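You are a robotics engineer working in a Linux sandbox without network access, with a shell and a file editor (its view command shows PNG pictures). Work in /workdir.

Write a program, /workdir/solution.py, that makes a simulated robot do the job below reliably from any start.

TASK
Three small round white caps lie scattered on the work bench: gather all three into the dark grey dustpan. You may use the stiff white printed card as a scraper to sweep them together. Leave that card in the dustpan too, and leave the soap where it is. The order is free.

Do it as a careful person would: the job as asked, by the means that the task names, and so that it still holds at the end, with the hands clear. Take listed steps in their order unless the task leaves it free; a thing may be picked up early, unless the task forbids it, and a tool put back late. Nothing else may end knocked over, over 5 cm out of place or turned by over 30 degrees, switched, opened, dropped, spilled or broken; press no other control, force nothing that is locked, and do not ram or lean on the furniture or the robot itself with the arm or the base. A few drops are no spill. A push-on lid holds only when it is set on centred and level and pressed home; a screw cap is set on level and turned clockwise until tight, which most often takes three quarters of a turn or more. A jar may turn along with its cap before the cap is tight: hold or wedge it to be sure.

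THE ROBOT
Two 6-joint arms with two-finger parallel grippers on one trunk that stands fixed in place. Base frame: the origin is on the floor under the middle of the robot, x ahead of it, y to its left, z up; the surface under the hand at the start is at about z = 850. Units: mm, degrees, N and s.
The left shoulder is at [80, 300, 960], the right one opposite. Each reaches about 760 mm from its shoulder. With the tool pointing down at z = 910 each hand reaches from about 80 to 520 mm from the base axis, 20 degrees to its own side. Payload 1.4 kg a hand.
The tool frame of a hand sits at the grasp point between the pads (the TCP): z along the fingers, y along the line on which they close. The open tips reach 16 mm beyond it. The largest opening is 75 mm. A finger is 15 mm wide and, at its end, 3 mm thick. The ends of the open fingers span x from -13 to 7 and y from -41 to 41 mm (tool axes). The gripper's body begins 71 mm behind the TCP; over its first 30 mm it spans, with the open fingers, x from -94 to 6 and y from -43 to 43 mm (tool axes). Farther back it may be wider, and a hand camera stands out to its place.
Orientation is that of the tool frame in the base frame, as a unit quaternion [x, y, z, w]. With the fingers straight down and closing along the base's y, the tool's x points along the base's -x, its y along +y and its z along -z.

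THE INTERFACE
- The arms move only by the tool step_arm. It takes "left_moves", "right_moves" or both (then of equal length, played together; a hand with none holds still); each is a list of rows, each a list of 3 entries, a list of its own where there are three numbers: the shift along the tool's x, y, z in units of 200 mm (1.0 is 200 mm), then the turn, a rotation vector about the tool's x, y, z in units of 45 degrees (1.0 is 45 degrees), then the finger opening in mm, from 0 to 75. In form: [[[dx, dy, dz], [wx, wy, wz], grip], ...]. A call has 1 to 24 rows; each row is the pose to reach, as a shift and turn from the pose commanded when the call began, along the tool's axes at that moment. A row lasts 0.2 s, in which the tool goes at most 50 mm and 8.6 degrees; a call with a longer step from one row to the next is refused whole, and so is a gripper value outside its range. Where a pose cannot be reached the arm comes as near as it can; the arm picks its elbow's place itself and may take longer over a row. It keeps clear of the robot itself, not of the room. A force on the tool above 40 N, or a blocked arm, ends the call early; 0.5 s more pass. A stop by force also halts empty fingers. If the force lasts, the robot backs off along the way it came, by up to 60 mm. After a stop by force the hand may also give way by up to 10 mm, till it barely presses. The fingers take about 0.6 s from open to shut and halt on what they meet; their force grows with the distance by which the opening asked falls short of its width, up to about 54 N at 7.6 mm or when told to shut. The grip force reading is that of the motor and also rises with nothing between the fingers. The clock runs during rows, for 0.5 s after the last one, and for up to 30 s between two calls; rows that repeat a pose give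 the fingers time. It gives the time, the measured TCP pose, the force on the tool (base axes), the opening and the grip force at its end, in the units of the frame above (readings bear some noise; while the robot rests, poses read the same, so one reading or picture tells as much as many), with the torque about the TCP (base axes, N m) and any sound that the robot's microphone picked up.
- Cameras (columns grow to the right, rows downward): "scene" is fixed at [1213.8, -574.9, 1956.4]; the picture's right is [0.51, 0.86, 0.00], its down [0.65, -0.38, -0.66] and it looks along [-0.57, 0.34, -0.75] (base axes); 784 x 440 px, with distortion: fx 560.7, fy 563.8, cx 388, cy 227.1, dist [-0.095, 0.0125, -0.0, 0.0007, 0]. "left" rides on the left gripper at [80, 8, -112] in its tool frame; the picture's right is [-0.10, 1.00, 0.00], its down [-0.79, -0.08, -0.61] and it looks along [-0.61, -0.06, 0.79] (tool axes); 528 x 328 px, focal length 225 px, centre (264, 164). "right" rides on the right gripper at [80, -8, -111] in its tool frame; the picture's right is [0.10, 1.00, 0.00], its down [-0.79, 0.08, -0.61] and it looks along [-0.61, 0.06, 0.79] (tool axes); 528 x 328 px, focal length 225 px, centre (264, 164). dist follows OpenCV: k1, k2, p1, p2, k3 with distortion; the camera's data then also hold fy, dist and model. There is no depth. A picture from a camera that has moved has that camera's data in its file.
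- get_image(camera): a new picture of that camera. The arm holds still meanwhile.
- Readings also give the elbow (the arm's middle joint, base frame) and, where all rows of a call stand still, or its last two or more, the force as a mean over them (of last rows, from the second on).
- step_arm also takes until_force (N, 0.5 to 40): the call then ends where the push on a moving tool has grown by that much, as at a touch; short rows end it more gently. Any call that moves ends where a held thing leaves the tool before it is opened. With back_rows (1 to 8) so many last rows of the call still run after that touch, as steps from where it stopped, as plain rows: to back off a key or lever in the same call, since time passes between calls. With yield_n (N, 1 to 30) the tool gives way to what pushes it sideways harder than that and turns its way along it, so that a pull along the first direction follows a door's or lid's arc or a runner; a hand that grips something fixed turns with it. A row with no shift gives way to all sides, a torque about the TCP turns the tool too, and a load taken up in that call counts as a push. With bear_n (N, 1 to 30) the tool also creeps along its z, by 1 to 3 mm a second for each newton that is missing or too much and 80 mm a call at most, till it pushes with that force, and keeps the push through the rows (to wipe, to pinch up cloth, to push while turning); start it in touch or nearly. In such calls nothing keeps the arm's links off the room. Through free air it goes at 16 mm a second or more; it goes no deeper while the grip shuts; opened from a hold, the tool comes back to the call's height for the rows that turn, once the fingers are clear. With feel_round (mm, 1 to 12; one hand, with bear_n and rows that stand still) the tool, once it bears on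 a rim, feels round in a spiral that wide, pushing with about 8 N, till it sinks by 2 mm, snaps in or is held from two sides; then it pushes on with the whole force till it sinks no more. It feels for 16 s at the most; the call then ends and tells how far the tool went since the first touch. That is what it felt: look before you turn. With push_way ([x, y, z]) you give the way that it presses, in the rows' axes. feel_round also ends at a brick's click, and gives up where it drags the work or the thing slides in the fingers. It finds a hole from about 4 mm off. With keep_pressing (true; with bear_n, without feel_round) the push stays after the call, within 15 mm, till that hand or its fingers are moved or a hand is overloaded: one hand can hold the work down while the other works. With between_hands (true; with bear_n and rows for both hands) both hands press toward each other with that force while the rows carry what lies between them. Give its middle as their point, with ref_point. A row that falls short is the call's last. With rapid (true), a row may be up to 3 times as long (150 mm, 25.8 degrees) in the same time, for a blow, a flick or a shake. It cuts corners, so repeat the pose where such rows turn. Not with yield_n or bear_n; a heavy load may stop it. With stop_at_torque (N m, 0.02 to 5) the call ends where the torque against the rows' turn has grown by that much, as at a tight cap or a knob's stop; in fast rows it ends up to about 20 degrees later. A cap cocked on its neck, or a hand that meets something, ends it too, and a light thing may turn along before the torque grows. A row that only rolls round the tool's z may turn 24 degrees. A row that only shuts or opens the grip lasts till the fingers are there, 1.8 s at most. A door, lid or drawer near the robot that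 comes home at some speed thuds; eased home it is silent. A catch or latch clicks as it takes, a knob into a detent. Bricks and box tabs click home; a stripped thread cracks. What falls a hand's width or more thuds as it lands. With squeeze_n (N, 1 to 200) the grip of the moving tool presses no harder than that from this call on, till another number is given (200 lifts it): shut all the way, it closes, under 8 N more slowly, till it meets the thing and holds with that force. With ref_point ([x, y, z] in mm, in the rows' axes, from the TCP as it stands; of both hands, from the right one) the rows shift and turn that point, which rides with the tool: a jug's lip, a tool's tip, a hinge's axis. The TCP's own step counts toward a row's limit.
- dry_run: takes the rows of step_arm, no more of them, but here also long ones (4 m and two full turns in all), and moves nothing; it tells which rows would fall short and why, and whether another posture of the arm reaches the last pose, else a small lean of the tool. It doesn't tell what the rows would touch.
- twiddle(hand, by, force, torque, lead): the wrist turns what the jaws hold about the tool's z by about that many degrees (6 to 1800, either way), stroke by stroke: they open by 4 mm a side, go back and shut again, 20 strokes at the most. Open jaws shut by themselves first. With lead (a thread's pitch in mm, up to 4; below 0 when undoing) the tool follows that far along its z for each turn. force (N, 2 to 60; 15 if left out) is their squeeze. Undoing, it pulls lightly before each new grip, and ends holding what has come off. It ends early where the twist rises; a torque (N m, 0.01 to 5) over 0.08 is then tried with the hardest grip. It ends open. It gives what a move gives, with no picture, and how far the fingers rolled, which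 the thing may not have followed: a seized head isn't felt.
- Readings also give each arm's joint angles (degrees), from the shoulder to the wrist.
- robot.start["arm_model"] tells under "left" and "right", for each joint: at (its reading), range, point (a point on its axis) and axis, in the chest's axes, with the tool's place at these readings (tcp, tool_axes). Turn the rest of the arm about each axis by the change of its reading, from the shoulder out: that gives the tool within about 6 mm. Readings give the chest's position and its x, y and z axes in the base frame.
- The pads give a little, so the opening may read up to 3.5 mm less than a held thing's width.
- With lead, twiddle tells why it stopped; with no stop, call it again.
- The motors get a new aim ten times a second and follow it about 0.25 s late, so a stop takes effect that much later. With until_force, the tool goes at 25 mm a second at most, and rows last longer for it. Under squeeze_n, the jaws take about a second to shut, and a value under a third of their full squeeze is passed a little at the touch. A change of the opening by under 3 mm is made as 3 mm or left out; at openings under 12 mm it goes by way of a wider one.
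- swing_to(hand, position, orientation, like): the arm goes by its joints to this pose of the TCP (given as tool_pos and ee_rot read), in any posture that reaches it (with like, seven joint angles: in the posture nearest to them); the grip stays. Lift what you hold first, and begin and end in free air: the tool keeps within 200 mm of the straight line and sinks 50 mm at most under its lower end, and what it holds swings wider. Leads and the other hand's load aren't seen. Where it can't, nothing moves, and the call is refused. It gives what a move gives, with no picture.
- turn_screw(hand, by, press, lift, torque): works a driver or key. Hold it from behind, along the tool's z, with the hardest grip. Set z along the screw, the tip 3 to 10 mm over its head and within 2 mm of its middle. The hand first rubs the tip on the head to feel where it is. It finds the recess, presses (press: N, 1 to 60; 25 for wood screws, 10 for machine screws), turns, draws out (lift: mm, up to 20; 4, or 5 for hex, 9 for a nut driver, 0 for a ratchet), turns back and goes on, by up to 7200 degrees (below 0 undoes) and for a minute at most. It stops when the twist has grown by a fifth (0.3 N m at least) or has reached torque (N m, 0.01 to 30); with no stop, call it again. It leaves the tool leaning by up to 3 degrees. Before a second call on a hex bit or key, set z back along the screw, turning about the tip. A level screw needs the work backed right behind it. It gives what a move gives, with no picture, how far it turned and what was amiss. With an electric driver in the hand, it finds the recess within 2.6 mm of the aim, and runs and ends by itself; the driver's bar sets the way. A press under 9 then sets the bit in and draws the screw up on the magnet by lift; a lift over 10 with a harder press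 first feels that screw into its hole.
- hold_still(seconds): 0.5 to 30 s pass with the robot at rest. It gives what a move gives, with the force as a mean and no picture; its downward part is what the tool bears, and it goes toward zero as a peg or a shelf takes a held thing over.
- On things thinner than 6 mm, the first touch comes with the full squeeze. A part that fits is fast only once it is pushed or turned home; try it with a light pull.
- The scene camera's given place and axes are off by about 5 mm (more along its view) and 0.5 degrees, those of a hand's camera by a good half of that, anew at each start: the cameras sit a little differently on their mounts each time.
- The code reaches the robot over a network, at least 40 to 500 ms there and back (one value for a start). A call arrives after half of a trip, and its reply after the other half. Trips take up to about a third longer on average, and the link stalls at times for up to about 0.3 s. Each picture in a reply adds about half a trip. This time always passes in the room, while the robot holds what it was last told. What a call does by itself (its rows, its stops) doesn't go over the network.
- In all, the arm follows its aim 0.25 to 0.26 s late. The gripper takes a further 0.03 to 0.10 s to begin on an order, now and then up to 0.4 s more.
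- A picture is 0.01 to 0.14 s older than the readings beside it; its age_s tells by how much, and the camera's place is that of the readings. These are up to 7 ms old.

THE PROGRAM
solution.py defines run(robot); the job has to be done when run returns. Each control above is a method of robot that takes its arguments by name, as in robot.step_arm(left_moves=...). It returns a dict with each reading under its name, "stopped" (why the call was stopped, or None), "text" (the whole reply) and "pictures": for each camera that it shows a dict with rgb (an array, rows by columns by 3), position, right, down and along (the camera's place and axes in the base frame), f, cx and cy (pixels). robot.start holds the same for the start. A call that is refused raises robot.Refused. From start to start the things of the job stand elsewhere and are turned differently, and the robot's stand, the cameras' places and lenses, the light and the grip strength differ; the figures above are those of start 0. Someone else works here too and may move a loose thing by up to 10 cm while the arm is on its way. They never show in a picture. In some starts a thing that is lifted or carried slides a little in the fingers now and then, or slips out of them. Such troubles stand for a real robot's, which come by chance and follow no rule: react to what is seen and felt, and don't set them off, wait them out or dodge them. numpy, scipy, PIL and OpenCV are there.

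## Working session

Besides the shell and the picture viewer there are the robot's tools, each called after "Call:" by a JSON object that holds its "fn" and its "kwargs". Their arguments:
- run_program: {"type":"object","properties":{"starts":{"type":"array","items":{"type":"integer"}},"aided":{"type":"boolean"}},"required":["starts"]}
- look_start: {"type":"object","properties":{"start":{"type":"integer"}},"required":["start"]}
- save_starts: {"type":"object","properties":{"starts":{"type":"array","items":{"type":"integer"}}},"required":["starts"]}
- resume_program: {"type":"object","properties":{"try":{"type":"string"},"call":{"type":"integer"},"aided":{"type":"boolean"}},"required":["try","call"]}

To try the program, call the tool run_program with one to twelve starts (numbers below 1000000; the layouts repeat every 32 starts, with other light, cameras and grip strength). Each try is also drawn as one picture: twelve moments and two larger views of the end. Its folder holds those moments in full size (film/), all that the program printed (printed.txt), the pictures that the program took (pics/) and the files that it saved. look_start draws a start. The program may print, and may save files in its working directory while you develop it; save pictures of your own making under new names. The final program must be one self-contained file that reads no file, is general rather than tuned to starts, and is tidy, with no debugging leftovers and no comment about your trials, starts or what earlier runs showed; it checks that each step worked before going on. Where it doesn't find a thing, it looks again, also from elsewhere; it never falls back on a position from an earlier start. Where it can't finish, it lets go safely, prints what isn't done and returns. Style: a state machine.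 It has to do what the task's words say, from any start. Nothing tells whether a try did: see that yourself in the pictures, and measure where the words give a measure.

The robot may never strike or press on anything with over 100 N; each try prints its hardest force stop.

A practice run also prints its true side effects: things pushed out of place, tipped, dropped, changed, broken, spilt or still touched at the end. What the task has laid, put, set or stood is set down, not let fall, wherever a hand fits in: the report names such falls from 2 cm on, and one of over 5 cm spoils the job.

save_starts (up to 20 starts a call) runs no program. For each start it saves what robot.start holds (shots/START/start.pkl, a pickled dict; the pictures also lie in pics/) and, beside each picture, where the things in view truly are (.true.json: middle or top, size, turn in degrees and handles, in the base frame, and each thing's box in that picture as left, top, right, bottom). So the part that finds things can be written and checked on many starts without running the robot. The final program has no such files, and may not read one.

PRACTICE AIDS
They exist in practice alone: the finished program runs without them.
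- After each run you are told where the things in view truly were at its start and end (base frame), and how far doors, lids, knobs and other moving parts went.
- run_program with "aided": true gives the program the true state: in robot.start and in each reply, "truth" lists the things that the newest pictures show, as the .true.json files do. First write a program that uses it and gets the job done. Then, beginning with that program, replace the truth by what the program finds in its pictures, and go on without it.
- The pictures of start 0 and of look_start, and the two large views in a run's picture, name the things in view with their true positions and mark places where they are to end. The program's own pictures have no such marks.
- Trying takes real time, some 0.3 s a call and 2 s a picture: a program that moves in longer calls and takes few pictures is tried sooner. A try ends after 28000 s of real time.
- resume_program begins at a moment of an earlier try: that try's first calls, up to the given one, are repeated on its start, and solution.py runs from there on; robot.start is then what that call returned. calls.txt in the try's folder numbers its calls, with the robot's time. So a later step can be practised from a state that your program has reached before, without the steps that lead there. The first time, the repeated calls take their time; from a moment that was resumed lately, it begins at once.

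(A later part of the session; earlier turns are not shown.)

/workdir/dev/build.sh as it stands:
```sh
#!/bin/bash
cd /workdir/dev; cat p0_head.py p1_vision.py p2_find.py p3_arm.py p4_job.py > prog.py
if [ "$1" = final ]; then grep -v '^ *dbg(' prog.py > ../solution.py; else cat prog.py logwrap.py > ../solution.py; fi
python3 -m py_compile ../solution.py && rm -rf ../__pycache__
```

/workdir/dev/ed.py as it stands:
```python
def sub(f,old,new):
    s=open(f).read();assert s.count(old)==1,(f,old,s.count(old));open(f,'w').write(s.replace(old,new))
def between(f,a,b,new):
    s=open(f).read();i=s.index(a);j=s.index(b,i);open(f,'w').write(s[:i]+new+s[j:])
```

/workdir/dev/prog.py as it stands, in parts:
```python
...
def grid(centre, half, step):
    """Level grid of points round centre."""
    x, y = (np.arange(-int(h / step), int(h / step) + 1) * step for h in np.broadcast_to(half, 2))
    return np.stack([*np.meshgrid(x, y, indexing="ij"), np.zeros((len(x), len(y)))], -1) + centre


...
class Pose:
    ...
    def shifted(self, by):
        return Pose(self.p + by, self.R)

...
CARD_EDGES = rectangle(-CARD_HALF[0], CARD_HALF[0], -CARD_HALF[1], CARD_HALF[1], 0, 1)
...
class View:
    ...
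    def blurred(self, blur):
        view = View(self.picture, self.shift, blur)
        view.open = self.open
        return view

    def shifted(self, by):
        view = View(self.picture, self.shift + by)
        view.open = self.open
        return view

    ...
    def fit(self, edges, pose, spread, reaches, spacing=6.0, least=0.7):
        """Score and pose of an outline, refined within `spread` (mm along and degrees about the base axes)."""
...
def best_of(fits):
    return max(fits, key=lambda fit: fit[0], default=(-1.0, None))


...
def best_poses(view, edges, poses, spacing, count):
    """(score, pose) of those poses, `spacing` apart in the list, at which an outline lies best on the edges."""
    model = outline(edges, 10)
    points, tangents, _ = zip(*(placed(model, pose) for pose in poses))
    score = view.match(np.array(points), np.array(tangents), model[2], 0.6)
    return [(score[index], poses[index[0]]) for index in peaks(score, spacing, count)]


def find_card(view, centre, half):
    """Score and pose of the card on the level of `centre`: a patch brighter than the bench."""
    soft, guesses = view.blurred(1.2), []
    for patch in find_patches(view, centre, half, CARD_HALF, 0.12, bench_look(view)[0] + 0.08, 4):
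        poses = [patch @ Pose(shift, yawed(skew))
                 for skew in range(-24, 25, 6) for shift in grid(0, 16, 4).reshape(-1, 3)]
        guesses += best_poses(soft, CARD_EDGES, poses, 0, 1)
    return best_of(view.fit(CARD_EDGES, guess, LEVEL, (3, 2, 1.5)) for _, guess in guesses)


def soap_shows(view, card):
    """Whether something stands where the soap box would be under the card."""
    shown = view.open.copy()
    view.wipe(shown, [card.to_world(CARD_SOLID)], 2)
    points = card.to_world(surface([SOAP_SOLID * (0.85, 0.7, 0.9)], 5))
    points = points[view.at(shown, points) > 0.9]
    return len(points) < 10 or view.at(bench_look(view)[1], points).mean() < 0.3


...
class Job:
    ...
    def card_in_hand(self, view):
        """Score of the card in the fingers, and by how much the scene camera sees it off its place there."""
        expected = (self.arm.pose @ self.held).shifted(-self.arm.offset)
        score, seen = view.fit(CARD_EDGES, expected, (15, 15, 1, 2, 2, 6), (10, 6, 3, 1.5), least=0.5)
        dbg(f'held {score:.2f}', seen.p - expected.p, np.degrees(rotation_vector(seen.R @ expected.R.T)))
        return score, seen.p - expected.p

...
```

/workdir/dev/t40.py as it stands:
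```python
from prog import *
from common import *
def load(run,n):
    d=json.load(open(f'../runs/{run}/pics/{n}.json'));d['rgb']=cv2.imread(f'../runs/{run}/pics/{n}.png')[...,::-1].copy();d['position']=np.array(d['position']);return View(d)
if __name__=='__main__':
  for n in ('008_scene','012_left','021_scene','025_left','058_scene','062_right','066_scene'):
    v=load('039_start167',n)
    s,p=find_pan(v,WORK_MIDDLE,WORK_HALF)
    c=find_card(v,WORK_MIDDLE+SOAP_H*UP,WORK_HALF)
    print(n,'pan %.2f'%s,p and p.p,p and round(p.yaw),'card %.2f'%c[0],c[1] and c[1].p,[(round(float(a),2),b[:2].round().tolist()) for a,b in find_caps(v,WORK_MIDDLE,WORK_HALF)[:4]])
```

View /tmp/m.png

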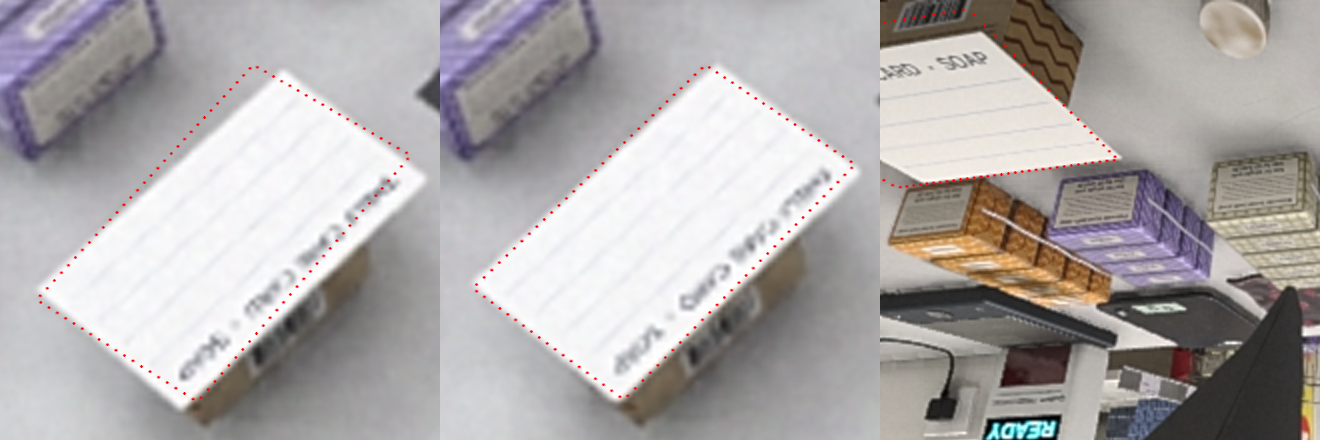

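```bash
cd /workdir/dev; grep -h '\] held' ../runs/0[23]*/dbg.txt | awk '{print int($3*10)/10}' | sort | uniq -c | tr '\n' ';'; echo; cat > /tmp/e6.py <<'E'
from ed import *
f='p2_find.py'
sub(f,'''                 for skew in range(-24, 25, 6) for shift in grid(0, 16, 4).reshape(-1, 3)]''','''                 for skew in range(-90, 90, 6) for shift in grid(0, 16, 4).reshape(-1, 3)]''')
sub(f,'''def soap_shows(''','''def find_card_held(view, expected):
    """Score and pose of the card near where a hand is taken to hold it."""
    poses = [expected.shifted(shift) for shift in grid(0, 52, 4).reshape(-1, 3)]
    guesses = [expected] + [pose for _, pose in best_poses(view.blurred(1.5), CARD_EDGES, poses, 2, 3)]
    return best_of(view.fit(CARD_EDGES, guess, (15, 15, 1, 2, 2, 6), (10, 6, 3, 1.5), least=0.5) for guess in guesses)


def soap_shows(''')
f='p4_job.py'
sub(f,'''        score, seen = view.fit(CARD_EDGES, expected, (15, 15, 1, 2, 2, 6), (10, 6, 3, 1.5), least=0.5)
''','''        score, seen = find_card_held(view, expected)
''')
E
cp prog.py attic/prog_v6.py; PYTHONPATH=. python3 /tmp/e6.py && ./build.sh final; awk 'length>120' prog.py | grep -v dbg; python3 t40.py | cut -c1-90; cat ev.py | head -50; ls ../shots | wc -l; nproc
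```

```text
     84 0;      2 0.1;      3 0.8;     73 0.9;
008_scene pan 1.00 [ 463.8 -233.4  850.1] 90 card 0.96 [556.4  18.4 914.1] [(0.87, [415.0,
012_left pan 0.54 [ 861.8 -318.6  849.9] 173 card 0.50 [518.   50.3 914. ] [(0.41, [700.0,
021_scene pan 1.01 [ 463.8 -233.4  850.1] 90 card 0.96 [556.5  18.3 914.1] [(0.87, [415.0,
025_left pan 0.61 [ 863.1 -311.3  849.9] 174 card 0.48 [518.2  50.6 913.9] [(0.39, [698.0,
058_scene pan 0.99 [ 448.7 -233.5  850.1] 87 card 0.96 [558.8  16.5 914.1] [(0.87, [415.0,
062_right pan 0.48 [ 440.4 -216.1  850. ] 88 card 0.81 [553.1  24.  914.1] [(0.51, [410.0,
066_scene pan 0.99 [ 448.9 -233.6  850.1] 87 card 0.96 [558.8  16.5 914.1] [(0.87, [415.0,
# events: changes in the truth between pictures
from common import *
names=['lime shampoo cap','musk shampoo cap','gummy bottle cap','shelf care card','dustpan','shea soap box']
for run in sys.argv[1:]:
    last={};out=[]
    for i,c,p,d,T in pics(run):
        for n in names:
            if n in T:
                q=np.array(T[n]['centre'])
                if n in last and np.linalg.norm(q-last[n][1])>(1.5 if n in names[4:] else 4):
                    out.append(f"{n.split()[0]}[{last[n][0]}-{i}]{(q-last[n][1]).astype(int).tolist()}"+(f" tilt{T[n]['tilt']}" if T[n].get('tilt',0)>3 else ''))
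                last[n]=(i,q)
    print(os.path.basename(run),'  '.join(out).replace(', ',','))
50
2
```

```bash
cd /workdir; ls dev dev/attic runs | head -150; wc -l solution.py; diff solution.py dev/attic/final_v6.py
```

```text
dev:
attic
build.sh
chk.py
common.py
crops.py
ed.py
ends.py
ev.py
exp2.py
fake.py
faults.py
fb.sh
fingerfit.py
hands.py
kin.py
lib0.py
logwrap.py
mont.py
p0_head.py
p1_vision.py
p2_find.py
p3_arm.py
p4_job.py
pandata.pkl
prog.py
rect.py
scenes.py
show.py
st.py
t1.py
t10.py
t11.py
t12.py
t13.py
t14.py
t15.py
t16.py
t17.py
t18.py
t19.py
t2.py
t20.py
t21.py
t22.py
t23.py
t24.py
t25.py
t26.py
t27.py
t28.py
t29.py
t3.py
t30.py
t31.py
t32.py
t33.py
t34.py
t35.py
t36.py
t37.py
t38.py
t39.py
t4.py
t40.py
t41.py
t5.py
t6.py
t7.py
t8.py
t9.py
truecam.py

dev/attic:
dev_v3.py
final_v2.py
final_v4.py
final_v5.py
final_v6.py
p3_drag.py
p4_drag.py
prog_before_reachfix.py
prog_v6.py

runs:
003_start0
004_start0
006_start0
006_start5
007_start0
008_start1
008_start2
008_start3
008_start8
009_start10
009_start11
009_start13
009_start15
009_start4
009_start6
009_start7
009_start9
010_start12
010_start14
010_start16
010_start17
010_start18
010_start24
011_start1003
011_start14
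011_start2005
011_start3010
012_start20
012_start21
012_start22
012_start23
012_start25
012_start26
012_start27
012_start28
012_start29
012_start30
012_start31
013_start100000
013_start100001
013_start100002
013_start100003
013_start100004
013_start100005
013_start100006
013_start100007
013_start100008
013_start100009
013_start21
013_start29
014_start100008
014_start100010
014_start100011
014_start100012
014_start100013
014_start100014
014_start100015
014_start100016
014_start100017
014_start100018
014_start100020
014_start100022
015_start100023
015_start100024
015_start100025
1438 solution.py
465c465
<                  for skew in range(-90, 90, 6) for shift in grid(0, 16, 4).reshape(-1, 3)]
---
>                  for skew in range(-24, 25, 6) for shift in grid(0, 16, 4).reshape(-1, 3)]
470,476d469
< def find_card_held(view, expected):
<     """Score and pose of the card near where a hand is taken to hold it."""
<     poses = [expected.shifted(shift) for shift in grid(0, 52, 4).reshape(-1, 3)]
<     guesses = [expected] + [pose for _, pose in best_poses(view.blurred(1.5), CARD_EDGES, poses, 2, 3)]
<     return best_of(view.fit(CARD_EDGES, guess, (15, 15, 1, 2, 2, 6), (10, 6, 3, 1.5), least=0.5) for guess in guesses)
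< 
< 
1169c1162
<         score, seen = find_card_held(view, expected)
---
>         score, seen = view.fit(CARD_EDGES, expected, (15, 15, 1, 2, 2, 6), (10, 6, 3, 1.5), least=0.5)
```

```bash
cd /workdir; sed -n 1,520p solution.py
```

```text
"""Puts three caps and the card into the dustpan.

The scene camera finds the things and the hand cameras guide each grasp. The right hand pinches the card by its faces
where it overhangs the soap and lays it in the pan. Caps go in one by one; those beyond the right arm's reach are first
brought nearer by the left hand. Units: mm and degrees, in the base frame.
"""
import contextlib
import itertools

import cv2
import numpy as np
from scipy.optimize import least_squares
from scipy.spatial import cKDTree
from scipy.spatial.transform import Rotation

BENCH = 850.0
CAPS = 3
CAP_R, CAP_H = 16.5, 20.0
CARD_HALF = np.array([63.5, 38.0])
SOAP_HALF, SOAP_H = np.array([45.0, 18.5]), 64.0
# The dustpan's frame: origin on the bench under the middle of its floor, x toward the lip.
PAN_HANDLE, PAN_BACK, PAN_SLOPE, PAN_LIP, PAN_FRONT = -211.5, -84.0, -43.0, 86.0, 131.5
PAN_SIDE, PAN_WALL, PAN_FLOOR = 121.0, 44.0, 4.0
WORK_MIDDLE, WORK_HALF = np.array([490.0, -60.0, BENCH]), np.array([270.0, 560.0])
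UP = np.array([0.0, 0.0, 1.0])


class Interrupted(Exception):
    """A step did not go as planned."""


# ---------------------------------------------------------------- geometry

def turn(vector):
    return Rotation.from_rotvec(vector).as_matrix()


def yawed(degrees):
    return turn(np.radians(degrees) * UP)


def rotation_vector(matrix):
    return Rotation.from_matrix(matrix).as_rotvec()


def nearest_rotation(matrix):
    u, _, vt = np.linalg.svd(np.asarray(matrix, float))
    return u @ vt


def wrapped(degrees):
    return (degrees + 180) % 360 - 180


def apart(a, b):
    """Level distance."""
    return np.linalg.norm((np.asarray(a) - b)[..., :2], axis=-1)


def grid(centre, half, step):
    """Level grid of points round centre."""
    x, y = (np.arange(-int(h / step), int(h / step) + 1) * step for h in np.broadcast_to(half, 2))
    return np.stack([*np.meshgrid(x, y, indexing="ij"), np.zeros((len(x), len(y)))], -1) + centre


def ring(radius, count, z=0.0):
    angle = np.arange(count) * 2 * np.pi / count
    return np.stack([radius * np.cos(angle), radius * np.sin(angle), np.full(count, z)], -1)


class Pose:
    def __init__(self, p, R=np.eye(3)):
        self.p, self.R = np.array(p, float), np.array(R, float)

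    def to_world(self, points):
        return np.asarray(points) @ self.R.T + self.p

    def to_local(self, points):
        return (np.asarray(points) - self.p) @ self.R

    def __matmul__(self, other):
        return Pose(self.to_world(other.p), self.R @ other.R)

    def inverse(self):
        return Pose(-self.p @ self.R, self.R.T)

    def shifted(self, by):
        return Pose(self.p + by, self.R)

    def backed(self, distance):
        """The pose drawn back along its own z."""
        return self.shifted(-distance * self.R[:, 2])

    @property
    def yaw(self):
        return np.degrees(np.arctan2(self.R[1, 0], self.R[0, 0]))


def tool_axes(heading, tilt, roll=0.0):
    """Axes of a tool that leans by `tilt` from straight down toward `heading` and is rolled about its fingers."""
    return Rotation.from_euler("ZYZ", [heading, 180 - tilt, roll], degrees=True).as_matrix()


def trace(poses, step, degrees=6.0):
    """Poses along the straight lines through `poses`, without the first."""
    out = []
    for a, b in zip(poses, poses[1:]):
        spin = rotation_vector(a.R.T @ b.R)
        n = max(1, int(np.ceil(max(np.linalg.norm(b.p - a.p) / step, np.degrees(np.linalg.norm(spin)) / degrees))))
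        out += [Pose(a.p + (b.p - a.p) * i / n, a.R @ turn(spin * i / n)) for i in range(1, n + 1)]
    return out


# ---------------------------------------------------------------- shapes: each solid is given by its 2 x 2 x 2 corners

def frustum(low, high):
    """Solid between two rectangles (x range, y range, z)."""
    return np.array([[[(x, y, z) for y in ys] for x in xs] for xs, ys, z in (low, high)], float)


def box(xs, ys, zs):
    return frustum((xs, ys, zs[0]), (xs, ys, zs[1]))


def surface(solids, step=9.0):
    """Points on the faces of the solids."""
    out = []
    for solid in solids:
        for axis in range(3):
            a, b = np.moveaxis(solid, axis, 0)
            share = np.linspace(0, 1, int(np.linalg.norm(b - a, axis=-1).max() / step + 0.7) + 1)
            solid = np.moveaxis(a + share[:, None, None, None] * (b - a), 0, axis)
        outer = np.ones(solid.shape[:3], bool)
        outer[1:-1, 1:-1, 1:-1] = False
        out.append(solid[outer])
    return np.vstack(out)


def finger_solids(opening):
    cuts = [((-3, 6), 2, 16), ((-17, 6), 5, 0), ((-25, 6), 7, -13), ((-52, 6), 24, -53), ((-62, 6), 24, -71)]
    solids = []
    for side in (1, -1):
        levels = [(xs, (side * opening / 2, side * (opening / 2 + thick)), z) for xs, thick, z in cuts]
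        solids += [frustum(a, b) for a, b in zip(levels, levels[1:])]
    return solids


PALM = [box((-60, 7), (-42, 42), (-71, -60)), box((-94, 6), (-43, 43), (-101, -71))]
WRIST = [box((-80, -8), (-36, 36), (-240, -101)), box((-8, 62), (-10, 10), (-135, -110)),
         box((62, 98), (-22, 22), (-132, -96))]
CAP_SOLID = box((-CAP_R, CAP_R), (-CAP_R, CAP_R), (0, CAP_H))
CARD_SOLID = box((-CARD_HALF[0], CARD_HALF[0]), (-CARD_HALF[1], CARD_HALF[1]), (0, 0))
SOAP_SOLID = box((-SOAP_HALF[0], SOAP_HALF[0]), (-SOAP_HALF[1], SOAP_HALF[1]), (-SOAP_H, 0))
PAN_SOLIDS = [box((PAN_BACK, PAN_BACK), (-PAN_SIDE, PAN_SIDE), (0, PAN_WALL)),
              box((PAN_BACK, PAN_BACK + 13), (-PAN_SIDE, PAN_SIDE), (PAN_WALL, PAN_WALL)),
              box((PAN_HANDLE, PAN_BACK), (-13, 13), (24, 64)),
              *(frustum(((PAN_BACK, PAN_FRONT), (y, y), 0), ((PAN_BACK, PAN_SLOPE), (y, y), PAN_WALL))
                for y in (PAN_SIDE, -PAN_SIDE))]
PAN_HULL = box((PAN_BACK, PAN_FRONT), (-PAN_SIDE, PAN_SIDE), (0, PAN_WALL))
CARD_CORNERS = CARD_SOLID[0].reshape(4, 3)[[0, 1, 3, 2]]


# ---------------------------------------------------------------- outlines: edges (start, end, sign)
# Sign 1: brighter on the left as seen, -1: on the right, 0: either.

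def outline(edges, step):
    """Points, tangents and signs along the edges."""
    points, tangents, signs = [], [], []
    for a, b, sign in edges:
        a, b = np.array(a, float), np.array(b, float)
        length = np.linalg.norm(b - a)
        n = max(2, round(length / step))
        points.append(a + np.outer((np.arange(n) + 0.5) / n, b - a))
        tangents.append(np.tile((b - a) / length, (n, 1)))
        signs.append(np.full(n, sign))
    return np.vstack(points), np.vstack(tangents), np.concatenate(signs)


def placed(model, pose):
    points, tangents, signs = model
    return pose.to_world(points), tangents @ pose.R.T, signs


def chain(corners, sign):
    return [(a, b, sign) for a, b in zip(corners, corners[1:])]


def rectangle(x0, x1, y0, y1, z, sign):
    return chain([(x0, y0, z), (x1, y0, z), (x1, y1, z), (x0, y1, z), (x0, y0, z)], sign)


def finger_edges(opening):
    profile = [(6, 23, -51), (6, 7, -12), (6, 1.6, 16.3), (-2.6, 0, 15.8), (-17, 0, 1), (-38.4, 0, -34)]
    return [edge for side in (1, -1)
            for edge in chain([(x, side * (opening / 2 + y), z) for x, y, z in profile], -side)]


CARD_EDGES = rectangle(-CARD_HALF[0], CARD_HALF[0], -CARD_HALF[1], CARD_HALF[1], 0, 1)
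PAN_EDGES = rectangle(PAN_LIP, PAN_FRONT, -PAN_SIDE, PAN_SIDE, 1.5, -1) + chain(
    [(PAN_FRONT, PAN_SIDE, 0), (PAN_SLOPE, PAN_SIDE, PAN_WALL), (PAN_BACK, PAN_SIDE, PAN_WALL),
     (PAN_BACK, -PAN_SIDE, PAN_WALL), (PAN_SLOPE, -PAN_SIDE, PAN_WALL), (PAN_FRONT, -PAN_SIDE, 0)], 0)


def cap_outline(feet, eye, count, up=UP):
    """Outlines of caps that stand on `feet`, seen from `eye`: top rim, near half of the foot and both sides."""
    feet = np.asarray(feet)[..., None, :]
    toward = eye - feet
    toward = toward - (toward @ up)[..., None] * up
    distance = np.linalg.norm(toward, axis=-1, keepdims=True)
    toward = toward / distance
    side = np.cross(up, toward)
    rim = (np.arange(count) + 0.5) * 2 * np.pi / count
    foot = np.linspace(-1.1, 1.1, count // 3)
    wall = np.linspace(0.25, 0.7, count // 8) * CAP_H
    limb = np.arccos(min(0.9, CAP_R / distance.mean()))
    angle = np.r_[rim, foot, np.full(len(wall), limb), np.full(len(wall), -limb)][:, None]
    height = np.r_[np.full(count, CAP_H - 0.4), 0 * foot, wall, wall][:, None]
    points = feet + CAP_R * (np.cos(angle) * toward + np.sin(angle) * side) + height * up
    tangents = np.cos(angle) * side - np.sin(angle) * toward
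    tangents[..., count + len(foot):, :] = up
    return points, tangents, np.r_[np.cos(rim) > 0.2, np.zeros(len(angle) - count)]


# ---------------------------------------------------------------- seeing

class View:
    """A picture with its camera: projects points and measures how well outlines lie on its edges."""

    def __init__(self, picture, shift=np.zeros(3), blur=0.7):
        self.picture, self.shift = picture, shift
        axes = nearest_rotation([picture[k] for k in ("right", "down", "along")]).T
        self.camera = Pose(picture["position"] + shift, axes)
        self.focal = np.array([picture["f"], picture.get("fy", picture["f"])])
        self.centre = np.array([picture["cx"], picture["cy"]]) - 0.5
        self.lens = picture.get("dist")
        self.colour = cv2.GaussianBlur(np.log(picture["rgb"][..., :3].astype(np.float32) + 15), (0, 0), blur)
        self.grey = self.colour.mean(2)
        self.gradient = np.dstack([cv2.Sobel(self.grey, -1, *d) for d in ((1, 0), (0, 1))]) / 8
        steep = np.linalg.norm(self.gradient, axis=2)
        self.noise = 0.006 + 1.5 * np.percentile(steep, 30)
        self.plain = (cv2.blur(steep, (3, 3)) < 2 * self.noise).astype(np.float32)
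        self.open = np.zeros(self.grey.shape, np.float32)
        self.open[2:-2, 2:-2] = 1

    def blurred(self, blur):
        view = View(self.picture, self.shift, blur)
        view.open = self.open
        return view

    def shifted(self, by):
        view = View(self.picture, self.shift + by)
        view.open = self.open
        return view

    def project(self, points):
        local = self.camera.to_local(points)
        xy = np.clip(local[..., :2] / np.maximum(local[..., 2:], 1e-3), -1.5, 1.5)
        if self.lens is not None:
            k1, k2, p1, p2, k3 = self.lens
            x, y = xy[..., 0], xy[..., 1]
            r = x * x + y * y
            gain = 1 + r * (k1 + r * (k2 + r * k3))
            xy = np.stack([x * gain + 2 * p1 * x * y + p2 * (r + 2 * x * x),
                           y * gain + p1 * (r + 2 * y * y) + 2 * p2 * x * y], -1)
        return xy * self.focal + self.centre

    @staticmethod
    def sample(image, pixels):
        flat = pixels.reshape(-1, 2).astype(np.float32)
        rows = np.resize(flat, (len(flat) // 256 + 1, 256, 2))
        values = cv2.remap(image, rows, None, cv2.INTER_LINEAR, borderMode=cv2.BORDER_CONSTANT)
        return values.reshape(-1, *image.shape[2:])[:len(flat)].reshape(pixels.shape[:-1] + image.shape[2:])

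    def at(self, image, points):
        return self.sample(image, self.project(points))

    def wipe(self, image, solids, margin):
        """Sets an image to zero where the solids show, and `margin` pixels round them."""
        for solid in solids:
            hull = cv2.convexHull(np.round(self.project(solid.reshape(-1, 3))).astype(np.int32))
            cv2.fillConvexPoly(image, hull, 0)
            cv2.polylines(image, [hull], True, 0, 2 * margin + 1)

    def normals(self, points, tangents):
        pixels = self.project(points)
        along = self.project(points + tangents) - pixels
        along /= np.linalg.norm(along, axis=-1, keepdims=True) + 1e-9
        return pixels, np.stack([along[..., 1], -along[..., 0]], -1)

    def agreement(self, points, tangents, signs):
        """How well (-1 to 1) each point of an outline lies on an edge, and whether it is in view."""
        pixels, normal = self.normals(points, tangents)
        gradient = self.sample(self.gradient, pixels)
        across, power = (gradient * normal).sum(-1), (gradient * gradient).sum(-1)
        agree = np.where(signs == 0, across ** 2, np.maximum(across * signs, 0) ** 2)
        return (agree - (power - across ** 2)) / (power + self.noise ** 2), self.sample(self.open, pixels)

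    def match(self, points, tangents, signs, least=0.7):
        """Mean agreement of outlines; less where under `least` of one is in view."""
        agree, seen = self.agreement(points, tangents, signs)
        return (agree * seen).sum(-1) / np.maximum(seen.sum(-1), least * len(signs))

    def refine(self, model, spread, reaches):
        """Parameters, within about `spread` of zero, at which model(parameters) lies best on the edges."""
        spread = np.array(spread, float)
        x = np.zeros(len(spread))
        for reach in reaches:
            points, tangents, signs = model(x)
            pixels, normal = self.normals(points, tangents)
            steps = np.arange(-reach, reach + 0.1, 0.25)
            line = pixels[:, None] + steps[:, None] * normal[:, None]
            seen = self.sample(self.open, line)
            across = (self.sample(self.gradient, line) * normal[:, None]).sum(-1) * seen
            strength = np.where(signs[:, None] == 0, np.abs(across), across * signs[:, None])
            strength = cv2.GaussianBlur(strength.astype(np.float32), (5, 1), 0)
            best = (strength * np.exp(-0.25 * (steps / reach) ** 2)).argmax(1)
            rows = np.arange(len(best))
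            peak = np.maximum(strength[rows, best], 0)
            weight = peak / np.hypot(peak, 2 * self.noise) * (best > 0) * (best < len(steps) - 1)
            weight *= seen[:, len(steps) // 2] > 0.9
            edge, scale = line[rows, best], 0.4 * reach

            def misfit(y):
                error = ((self.project(model(y)[0]) - edge) * normal).sum(1) / scale
                return np.r_[weight * error / (1 + error ** 2) ** 0.35, y / spread]

            x = least_squares(misfit, x, x_scale=spread, max_nfev=10).x
        return x

    def fit(self, edges, pose, spread, reaches, spacing=6.0, least=0.7):
        """Score and pose of an outline, refined within `spread` (mm along and degrees about the base axes)."""
        model = outline(edges, spacing)

        def moved(x):
            return Pose(pose.p + x[:3], turn(np.radians(x[3:])) @ pose.R)

        best = moved(self.refine(lambda x: placed(model, moved(x)), spread, reaches))
        return self.match(*placed(model, best), least), best


def peaks(score, spacing, count):
    """Indices of the highest separate peaks."""
    score = score.copy()
    for _ in range(count):
        index = np.unravel_index(score.argmax(), score.shape)
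        if score[index] == -np.inf:
            return
        yield index
        score[tuple(slice(max(0, i - spacing), i + spacing + 1) for i in index)] = -np.inf


def ranked(fits):
    return sorted(fits, key=lambda fit: -fit[0])


def best_of(fits):
    return max(fits, key=lambda fit: fit[0], default=(-1.0, None))


def bench_look(view):
    """Brightness of the bench top in a view, and the pixels that show it bare."""
    places = grid([540, 0, BENCH], (140, 450), 10).reshape(-1, 3)
    smooth = cv2.GaussianBlur(view.colour, (0, 0), 1.0)
    brightness = smooth.mean(2)
    tint = smooth - brightness[..., None]
    usable = places[view.at(view.plain * view.open, places) > 0.9]
    if len(usable) < 20:
        return np.median(brightness), 0 * view.open
    levels = view.at(brightness, usable)
    level = np.percentile(levels, 65, method="nearest")
    own_tint = np.median(view.at(tint, usable[np.abs(levels - level) < 0.15]), 0)
    alike = (np.linalg.norm(tint - own_tint, axis=2) < 0.045) & (brightness > level - 0.4) & (brightness < level + 0.16)
    return level, alike * view.plain * view.open


def cap_likeness(view, foot, count, up=UP):
    """How like a cap a place looks: by its outline, plain ground round it, and a top neither dark nor coloured."""
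    round_it = foot + np.vstack([ring(34, 24, 8), ring(42, 24, 8)])
    round_it = round_it[view.at(view.open, round_it) > 0.9]
    if len(round_it) < 8:
        return -1.0
    top = view.at(view.colour, foot + ring(9, 8, CAP_H)).mean(0) - np.median(view.at(view.colour, round_it), 0)
    plain = view.at(view.plain, round_it).mean()
    faults = 0.6 * (0.6 - plain), -top.mean() - 0.15, 1.5 * (np.linalg.norm(top - top.mean()) - 0.18)
    return view.match(*cap_outline(foot, view.camera.p, count, up)) - np.maximum(faults, 0).sum()


def find_caps(view, centre, half, count=8):
    """Scores and feet of what may be caps on the level of `centre`, best first."""
    feet = grid(centre, half, 2.5)
    score = np.array([view.match(*cap_outline(row, view.camera.p, 20)) for row in feet])
    found = ranked((cap_likeness(view, feet[index], 20), feet[index]) for index in peaks(score, 9, 3 * count))
    return [find for i, find in enumerate(found) if all(apart(find[1], foot) > 27 for _, foot in found[:i])][:count]


def fit_cap(view, foot):
    """Score and foot of a cap near `foot` in a close view, where its size tells its distance."""
    def axis(x):
        return turn(np.radians([x[3], x[4], 0])) @ UP

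    def model(x):
        return cap_outline(foot + x[:3], view.camera.p, 64, axis(x))

    x = view.refine(model, (8, 8, 8, 2, 2), (4, 2.5, 1.5, 1.5))
    return cap_likeness(view, foot + x[:3], 64, axis(x)), foot + x[:3]


def find_cap_close(view, foot, half, depth):
    """Score and foot of the best cap within `half` sideways and `depth` in height of `foot`."""
    soft = view.blurred(1.3)
    guesses = [found for level in range(-(depth // 7), depth // 7 + 1)
               for found in find_caps(soft, foot + 7 * level * UP, half, 1)]
    score, found = best_of(fit_cap(view, guess) for _, guess in ranked(guesses)[:3])
    return score, at_height(view, found, np.clip(found[2], foot[2] - depth, foot[2] + depth))


def at_height(view, foot, z):
    """Where a cap that shows at `foot` stands if its foot is at height z."""
    ray = foot + CAP_H * UP - view.camera.p
    return foot + ray / ray[2] * (z - foot[2])


def find_patches(view, centre, half, size, contrast, limit, count):
    """Level poses of rectangles of half-size `size` that differ by `contrast` from all their rims and pass `limit`."""
    step, rim = 4.0, 14.0
    places = grid(centre, half, step)
    grey, seen = view.at(view.grey, places), view.at(view.open, places)
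    local = grid([0, 0, 0], np.hypot(*size) + rim + 8, step)

    def mean(part):
        kernel = (part / part.sum()).astype(np.float32)
        share = cv2.filter2D(seen, -1, kernel, borderType=cv2.BORDER_CONSTANT)
        return cv2.filter2D(grey * seen, -1, kernel, borderType=cv2.BORDER_CONSTANT) / (share + 1e-3), share

    yaws, scores = np.arange(0, 180, 5), []
    for yaw in yaws:
        x, y, _ = np.moveaxis(local @ yawed(yaw), -1, 0)
        inner, share = mean((np.abs(x) < size[0] - 2) & (np.abs(y) < size[1] - 2))
        steps = []
        for a, b, la, lb in ((x, y, *size), (-x, y, *size), (y, x, *size[::-1]), (-y, x, *size[::-1])):
            outer, part = mean((a > la + 2) & (a < la + rim) & (np.abs(b) < lb))
            steps.append(np.where(part > 0.3, np.tanh((inner - outer) / contrast), 0.3))
        score = np.mean(steps, 0) + 0.5 * np.min(steps, 0) + np.minimum((inner - limit) / contrast, 0)
        scores.append(np.where(share > 0.35, score, -np.inf))
    scores = np.array(scores)
    return [Pose(places[i, j], yawed(yaws[scores[:, i, j].argmax()])) for i, j in peaks(scores.max(0), 6, count)]


LEVEL = (30, 30, 0.3, 0.05, 0.05, 10)


def best_poses(view, edges, poses, spacing, count):
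    """(score, pose) of those poses, `spacing` apart in the list, at which an outline lies best on the edges."""
    model = outline(edges, 10)
    points, tangents, _ = zip(*(placed(model, pose) for pose in poses))
    score = view.match(np.array(points), np.array(tangents), model[2], 0.6)
    return [(score[index], poses[index[0]]) for index in peaks(score, spacing, count)]


def find_card(view, centre, half):
    """Score and pose of the card on the level of `centre`: a patch brighter than the bench."""
    soft, guesses = view.blurred(1.2), []
    for patch in find_patches(view, centre, half, CARD_HALF, 0.12, bench_look(view)[0] + 0.08, 4):
        poses = [patch @ Pose(shift, yawed(skew))
                 for skew in range(-90, 90, 6) for shift in grid(0, 16, 4).reshape(-1, 3)]
        guesses += best_poses(soft, CARD_EDGES, poses, 0, 1)
    return best_of(view.fit(CARD_EDGES, guess, LEVEL, (3, 2, 1.5)) for _, guess in guesses)


def find_card_held(view, expected):
    """Score and pose of the card near where a hand is taken to hold it."""
    poses = [expected.shifted(shift) for shift in grid(0, 52, 4).reshape(-1, 3)]
    guesses = [expected] + [pose for _, pose in best_poses(view.blurred(1.5), CARD_EDGES, poses, 2, 3)]
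    return best_of(view.fit(CARD_EDGES, guess, (15, 15, 1, 2, 2, 6), (10, 6, 3, 1.5), least=0.5) for guess in guesses)


def soap_shows(view, card):
    """Whether something stands where the soap box would be under the card."""
    shown = view.open.copy()
    view.wipe(shown, [card.to_world(CARD_SOLID)], 2)
    points = card.to_world(surface([SOAP_SOLID * (0.85, 0.7, 0.9)], 5))
    points = points[view.at(shown, points) > 0.9]
    return len(points) < 10 or view.at(bench_look(view)[1], points).mean() < 0.3


def pan_likeness(view, pose):
    """How like the dustpan a pose looks: by its outline, and by a grey floor behind the lip and bench before it."""
    def brightness(x):
        points = pose.to_world(grid([x, 0, 0], (12, 100), 6).reshape(-1, 3))
        points = points[view.at(view.open, points) > 0.9]
        return np.median(view.at(view.grey, points)) if len(points) > 20 else np.nan

    step = np.nan_to_num(brightness(PAN_FRONT + 25) - brightness(PAN_LIP - 25))
    return view.match(*placed(outline(PAN_EDGES, 10), pose), 0.6) + np.clip(step, -0.15, 0.15)


def find_pan(view, centre, half):
    """Score and pose of the dustpan. Its dark lip may run on into other dark things, so it is slid along each find."""
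    size = np.array([(PAN_FRONT - PAN_LIP) / 2, PAN_SIDE])
    soft, guesses = view.blurred(1.5), []
    for lip in find_patches(view, centre, half, size, -0.5, bench_look(view)[0] - 0.7, 6):
        for yaw in (0, 180):
            poses = [lip @ Pose([0, slide, 0], yawed(yaw + skew)) @ Pose([shift - (PAN_FRONT + PAN_LIP) / 2, 0, 0])
                     for slide in range(-120, 121, 8) for skew in range(-6, 7, 3) for shift in (-6, 0, 6)]
            guesses += best_poses(soft, PAN_EDGES, poses, 45, 2)
    fits = [view.fit(PAN_EDGES, guess, LEVEL, (6, 4, 3, 2, 1.5), 10)[1] for _, guess in ranked(guesses)[:6]]
    return best_of((pan_likeness(view, pose), pose) for pose in fits if pose.p[0] > WORK_MIDDLE[0] - WORK_HALF[0])


def share_kept(edges, pose, before, now):
    """Share of an outline that still shows where it did in an earlier view of that camera; NaN where it is hidden."""
    model = placed(outline(edges, 5), pose)
    (agreed, was_seen), (agrees, is_seen) = before.agreement(*model), now.agreement(*model)
    usable = (agreed > 0.5) & (was_seen * is_seen > 0.9)
    return np.mean(agrees[usable] > 0.3) if usable.sum() > 0.2 * len(usable) else np.nan


def soap_edges(eye):
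    """Edges of the soap box under the card, in the card's frame, that show from `eye`."""
    x, y = SOAP_HALF
```

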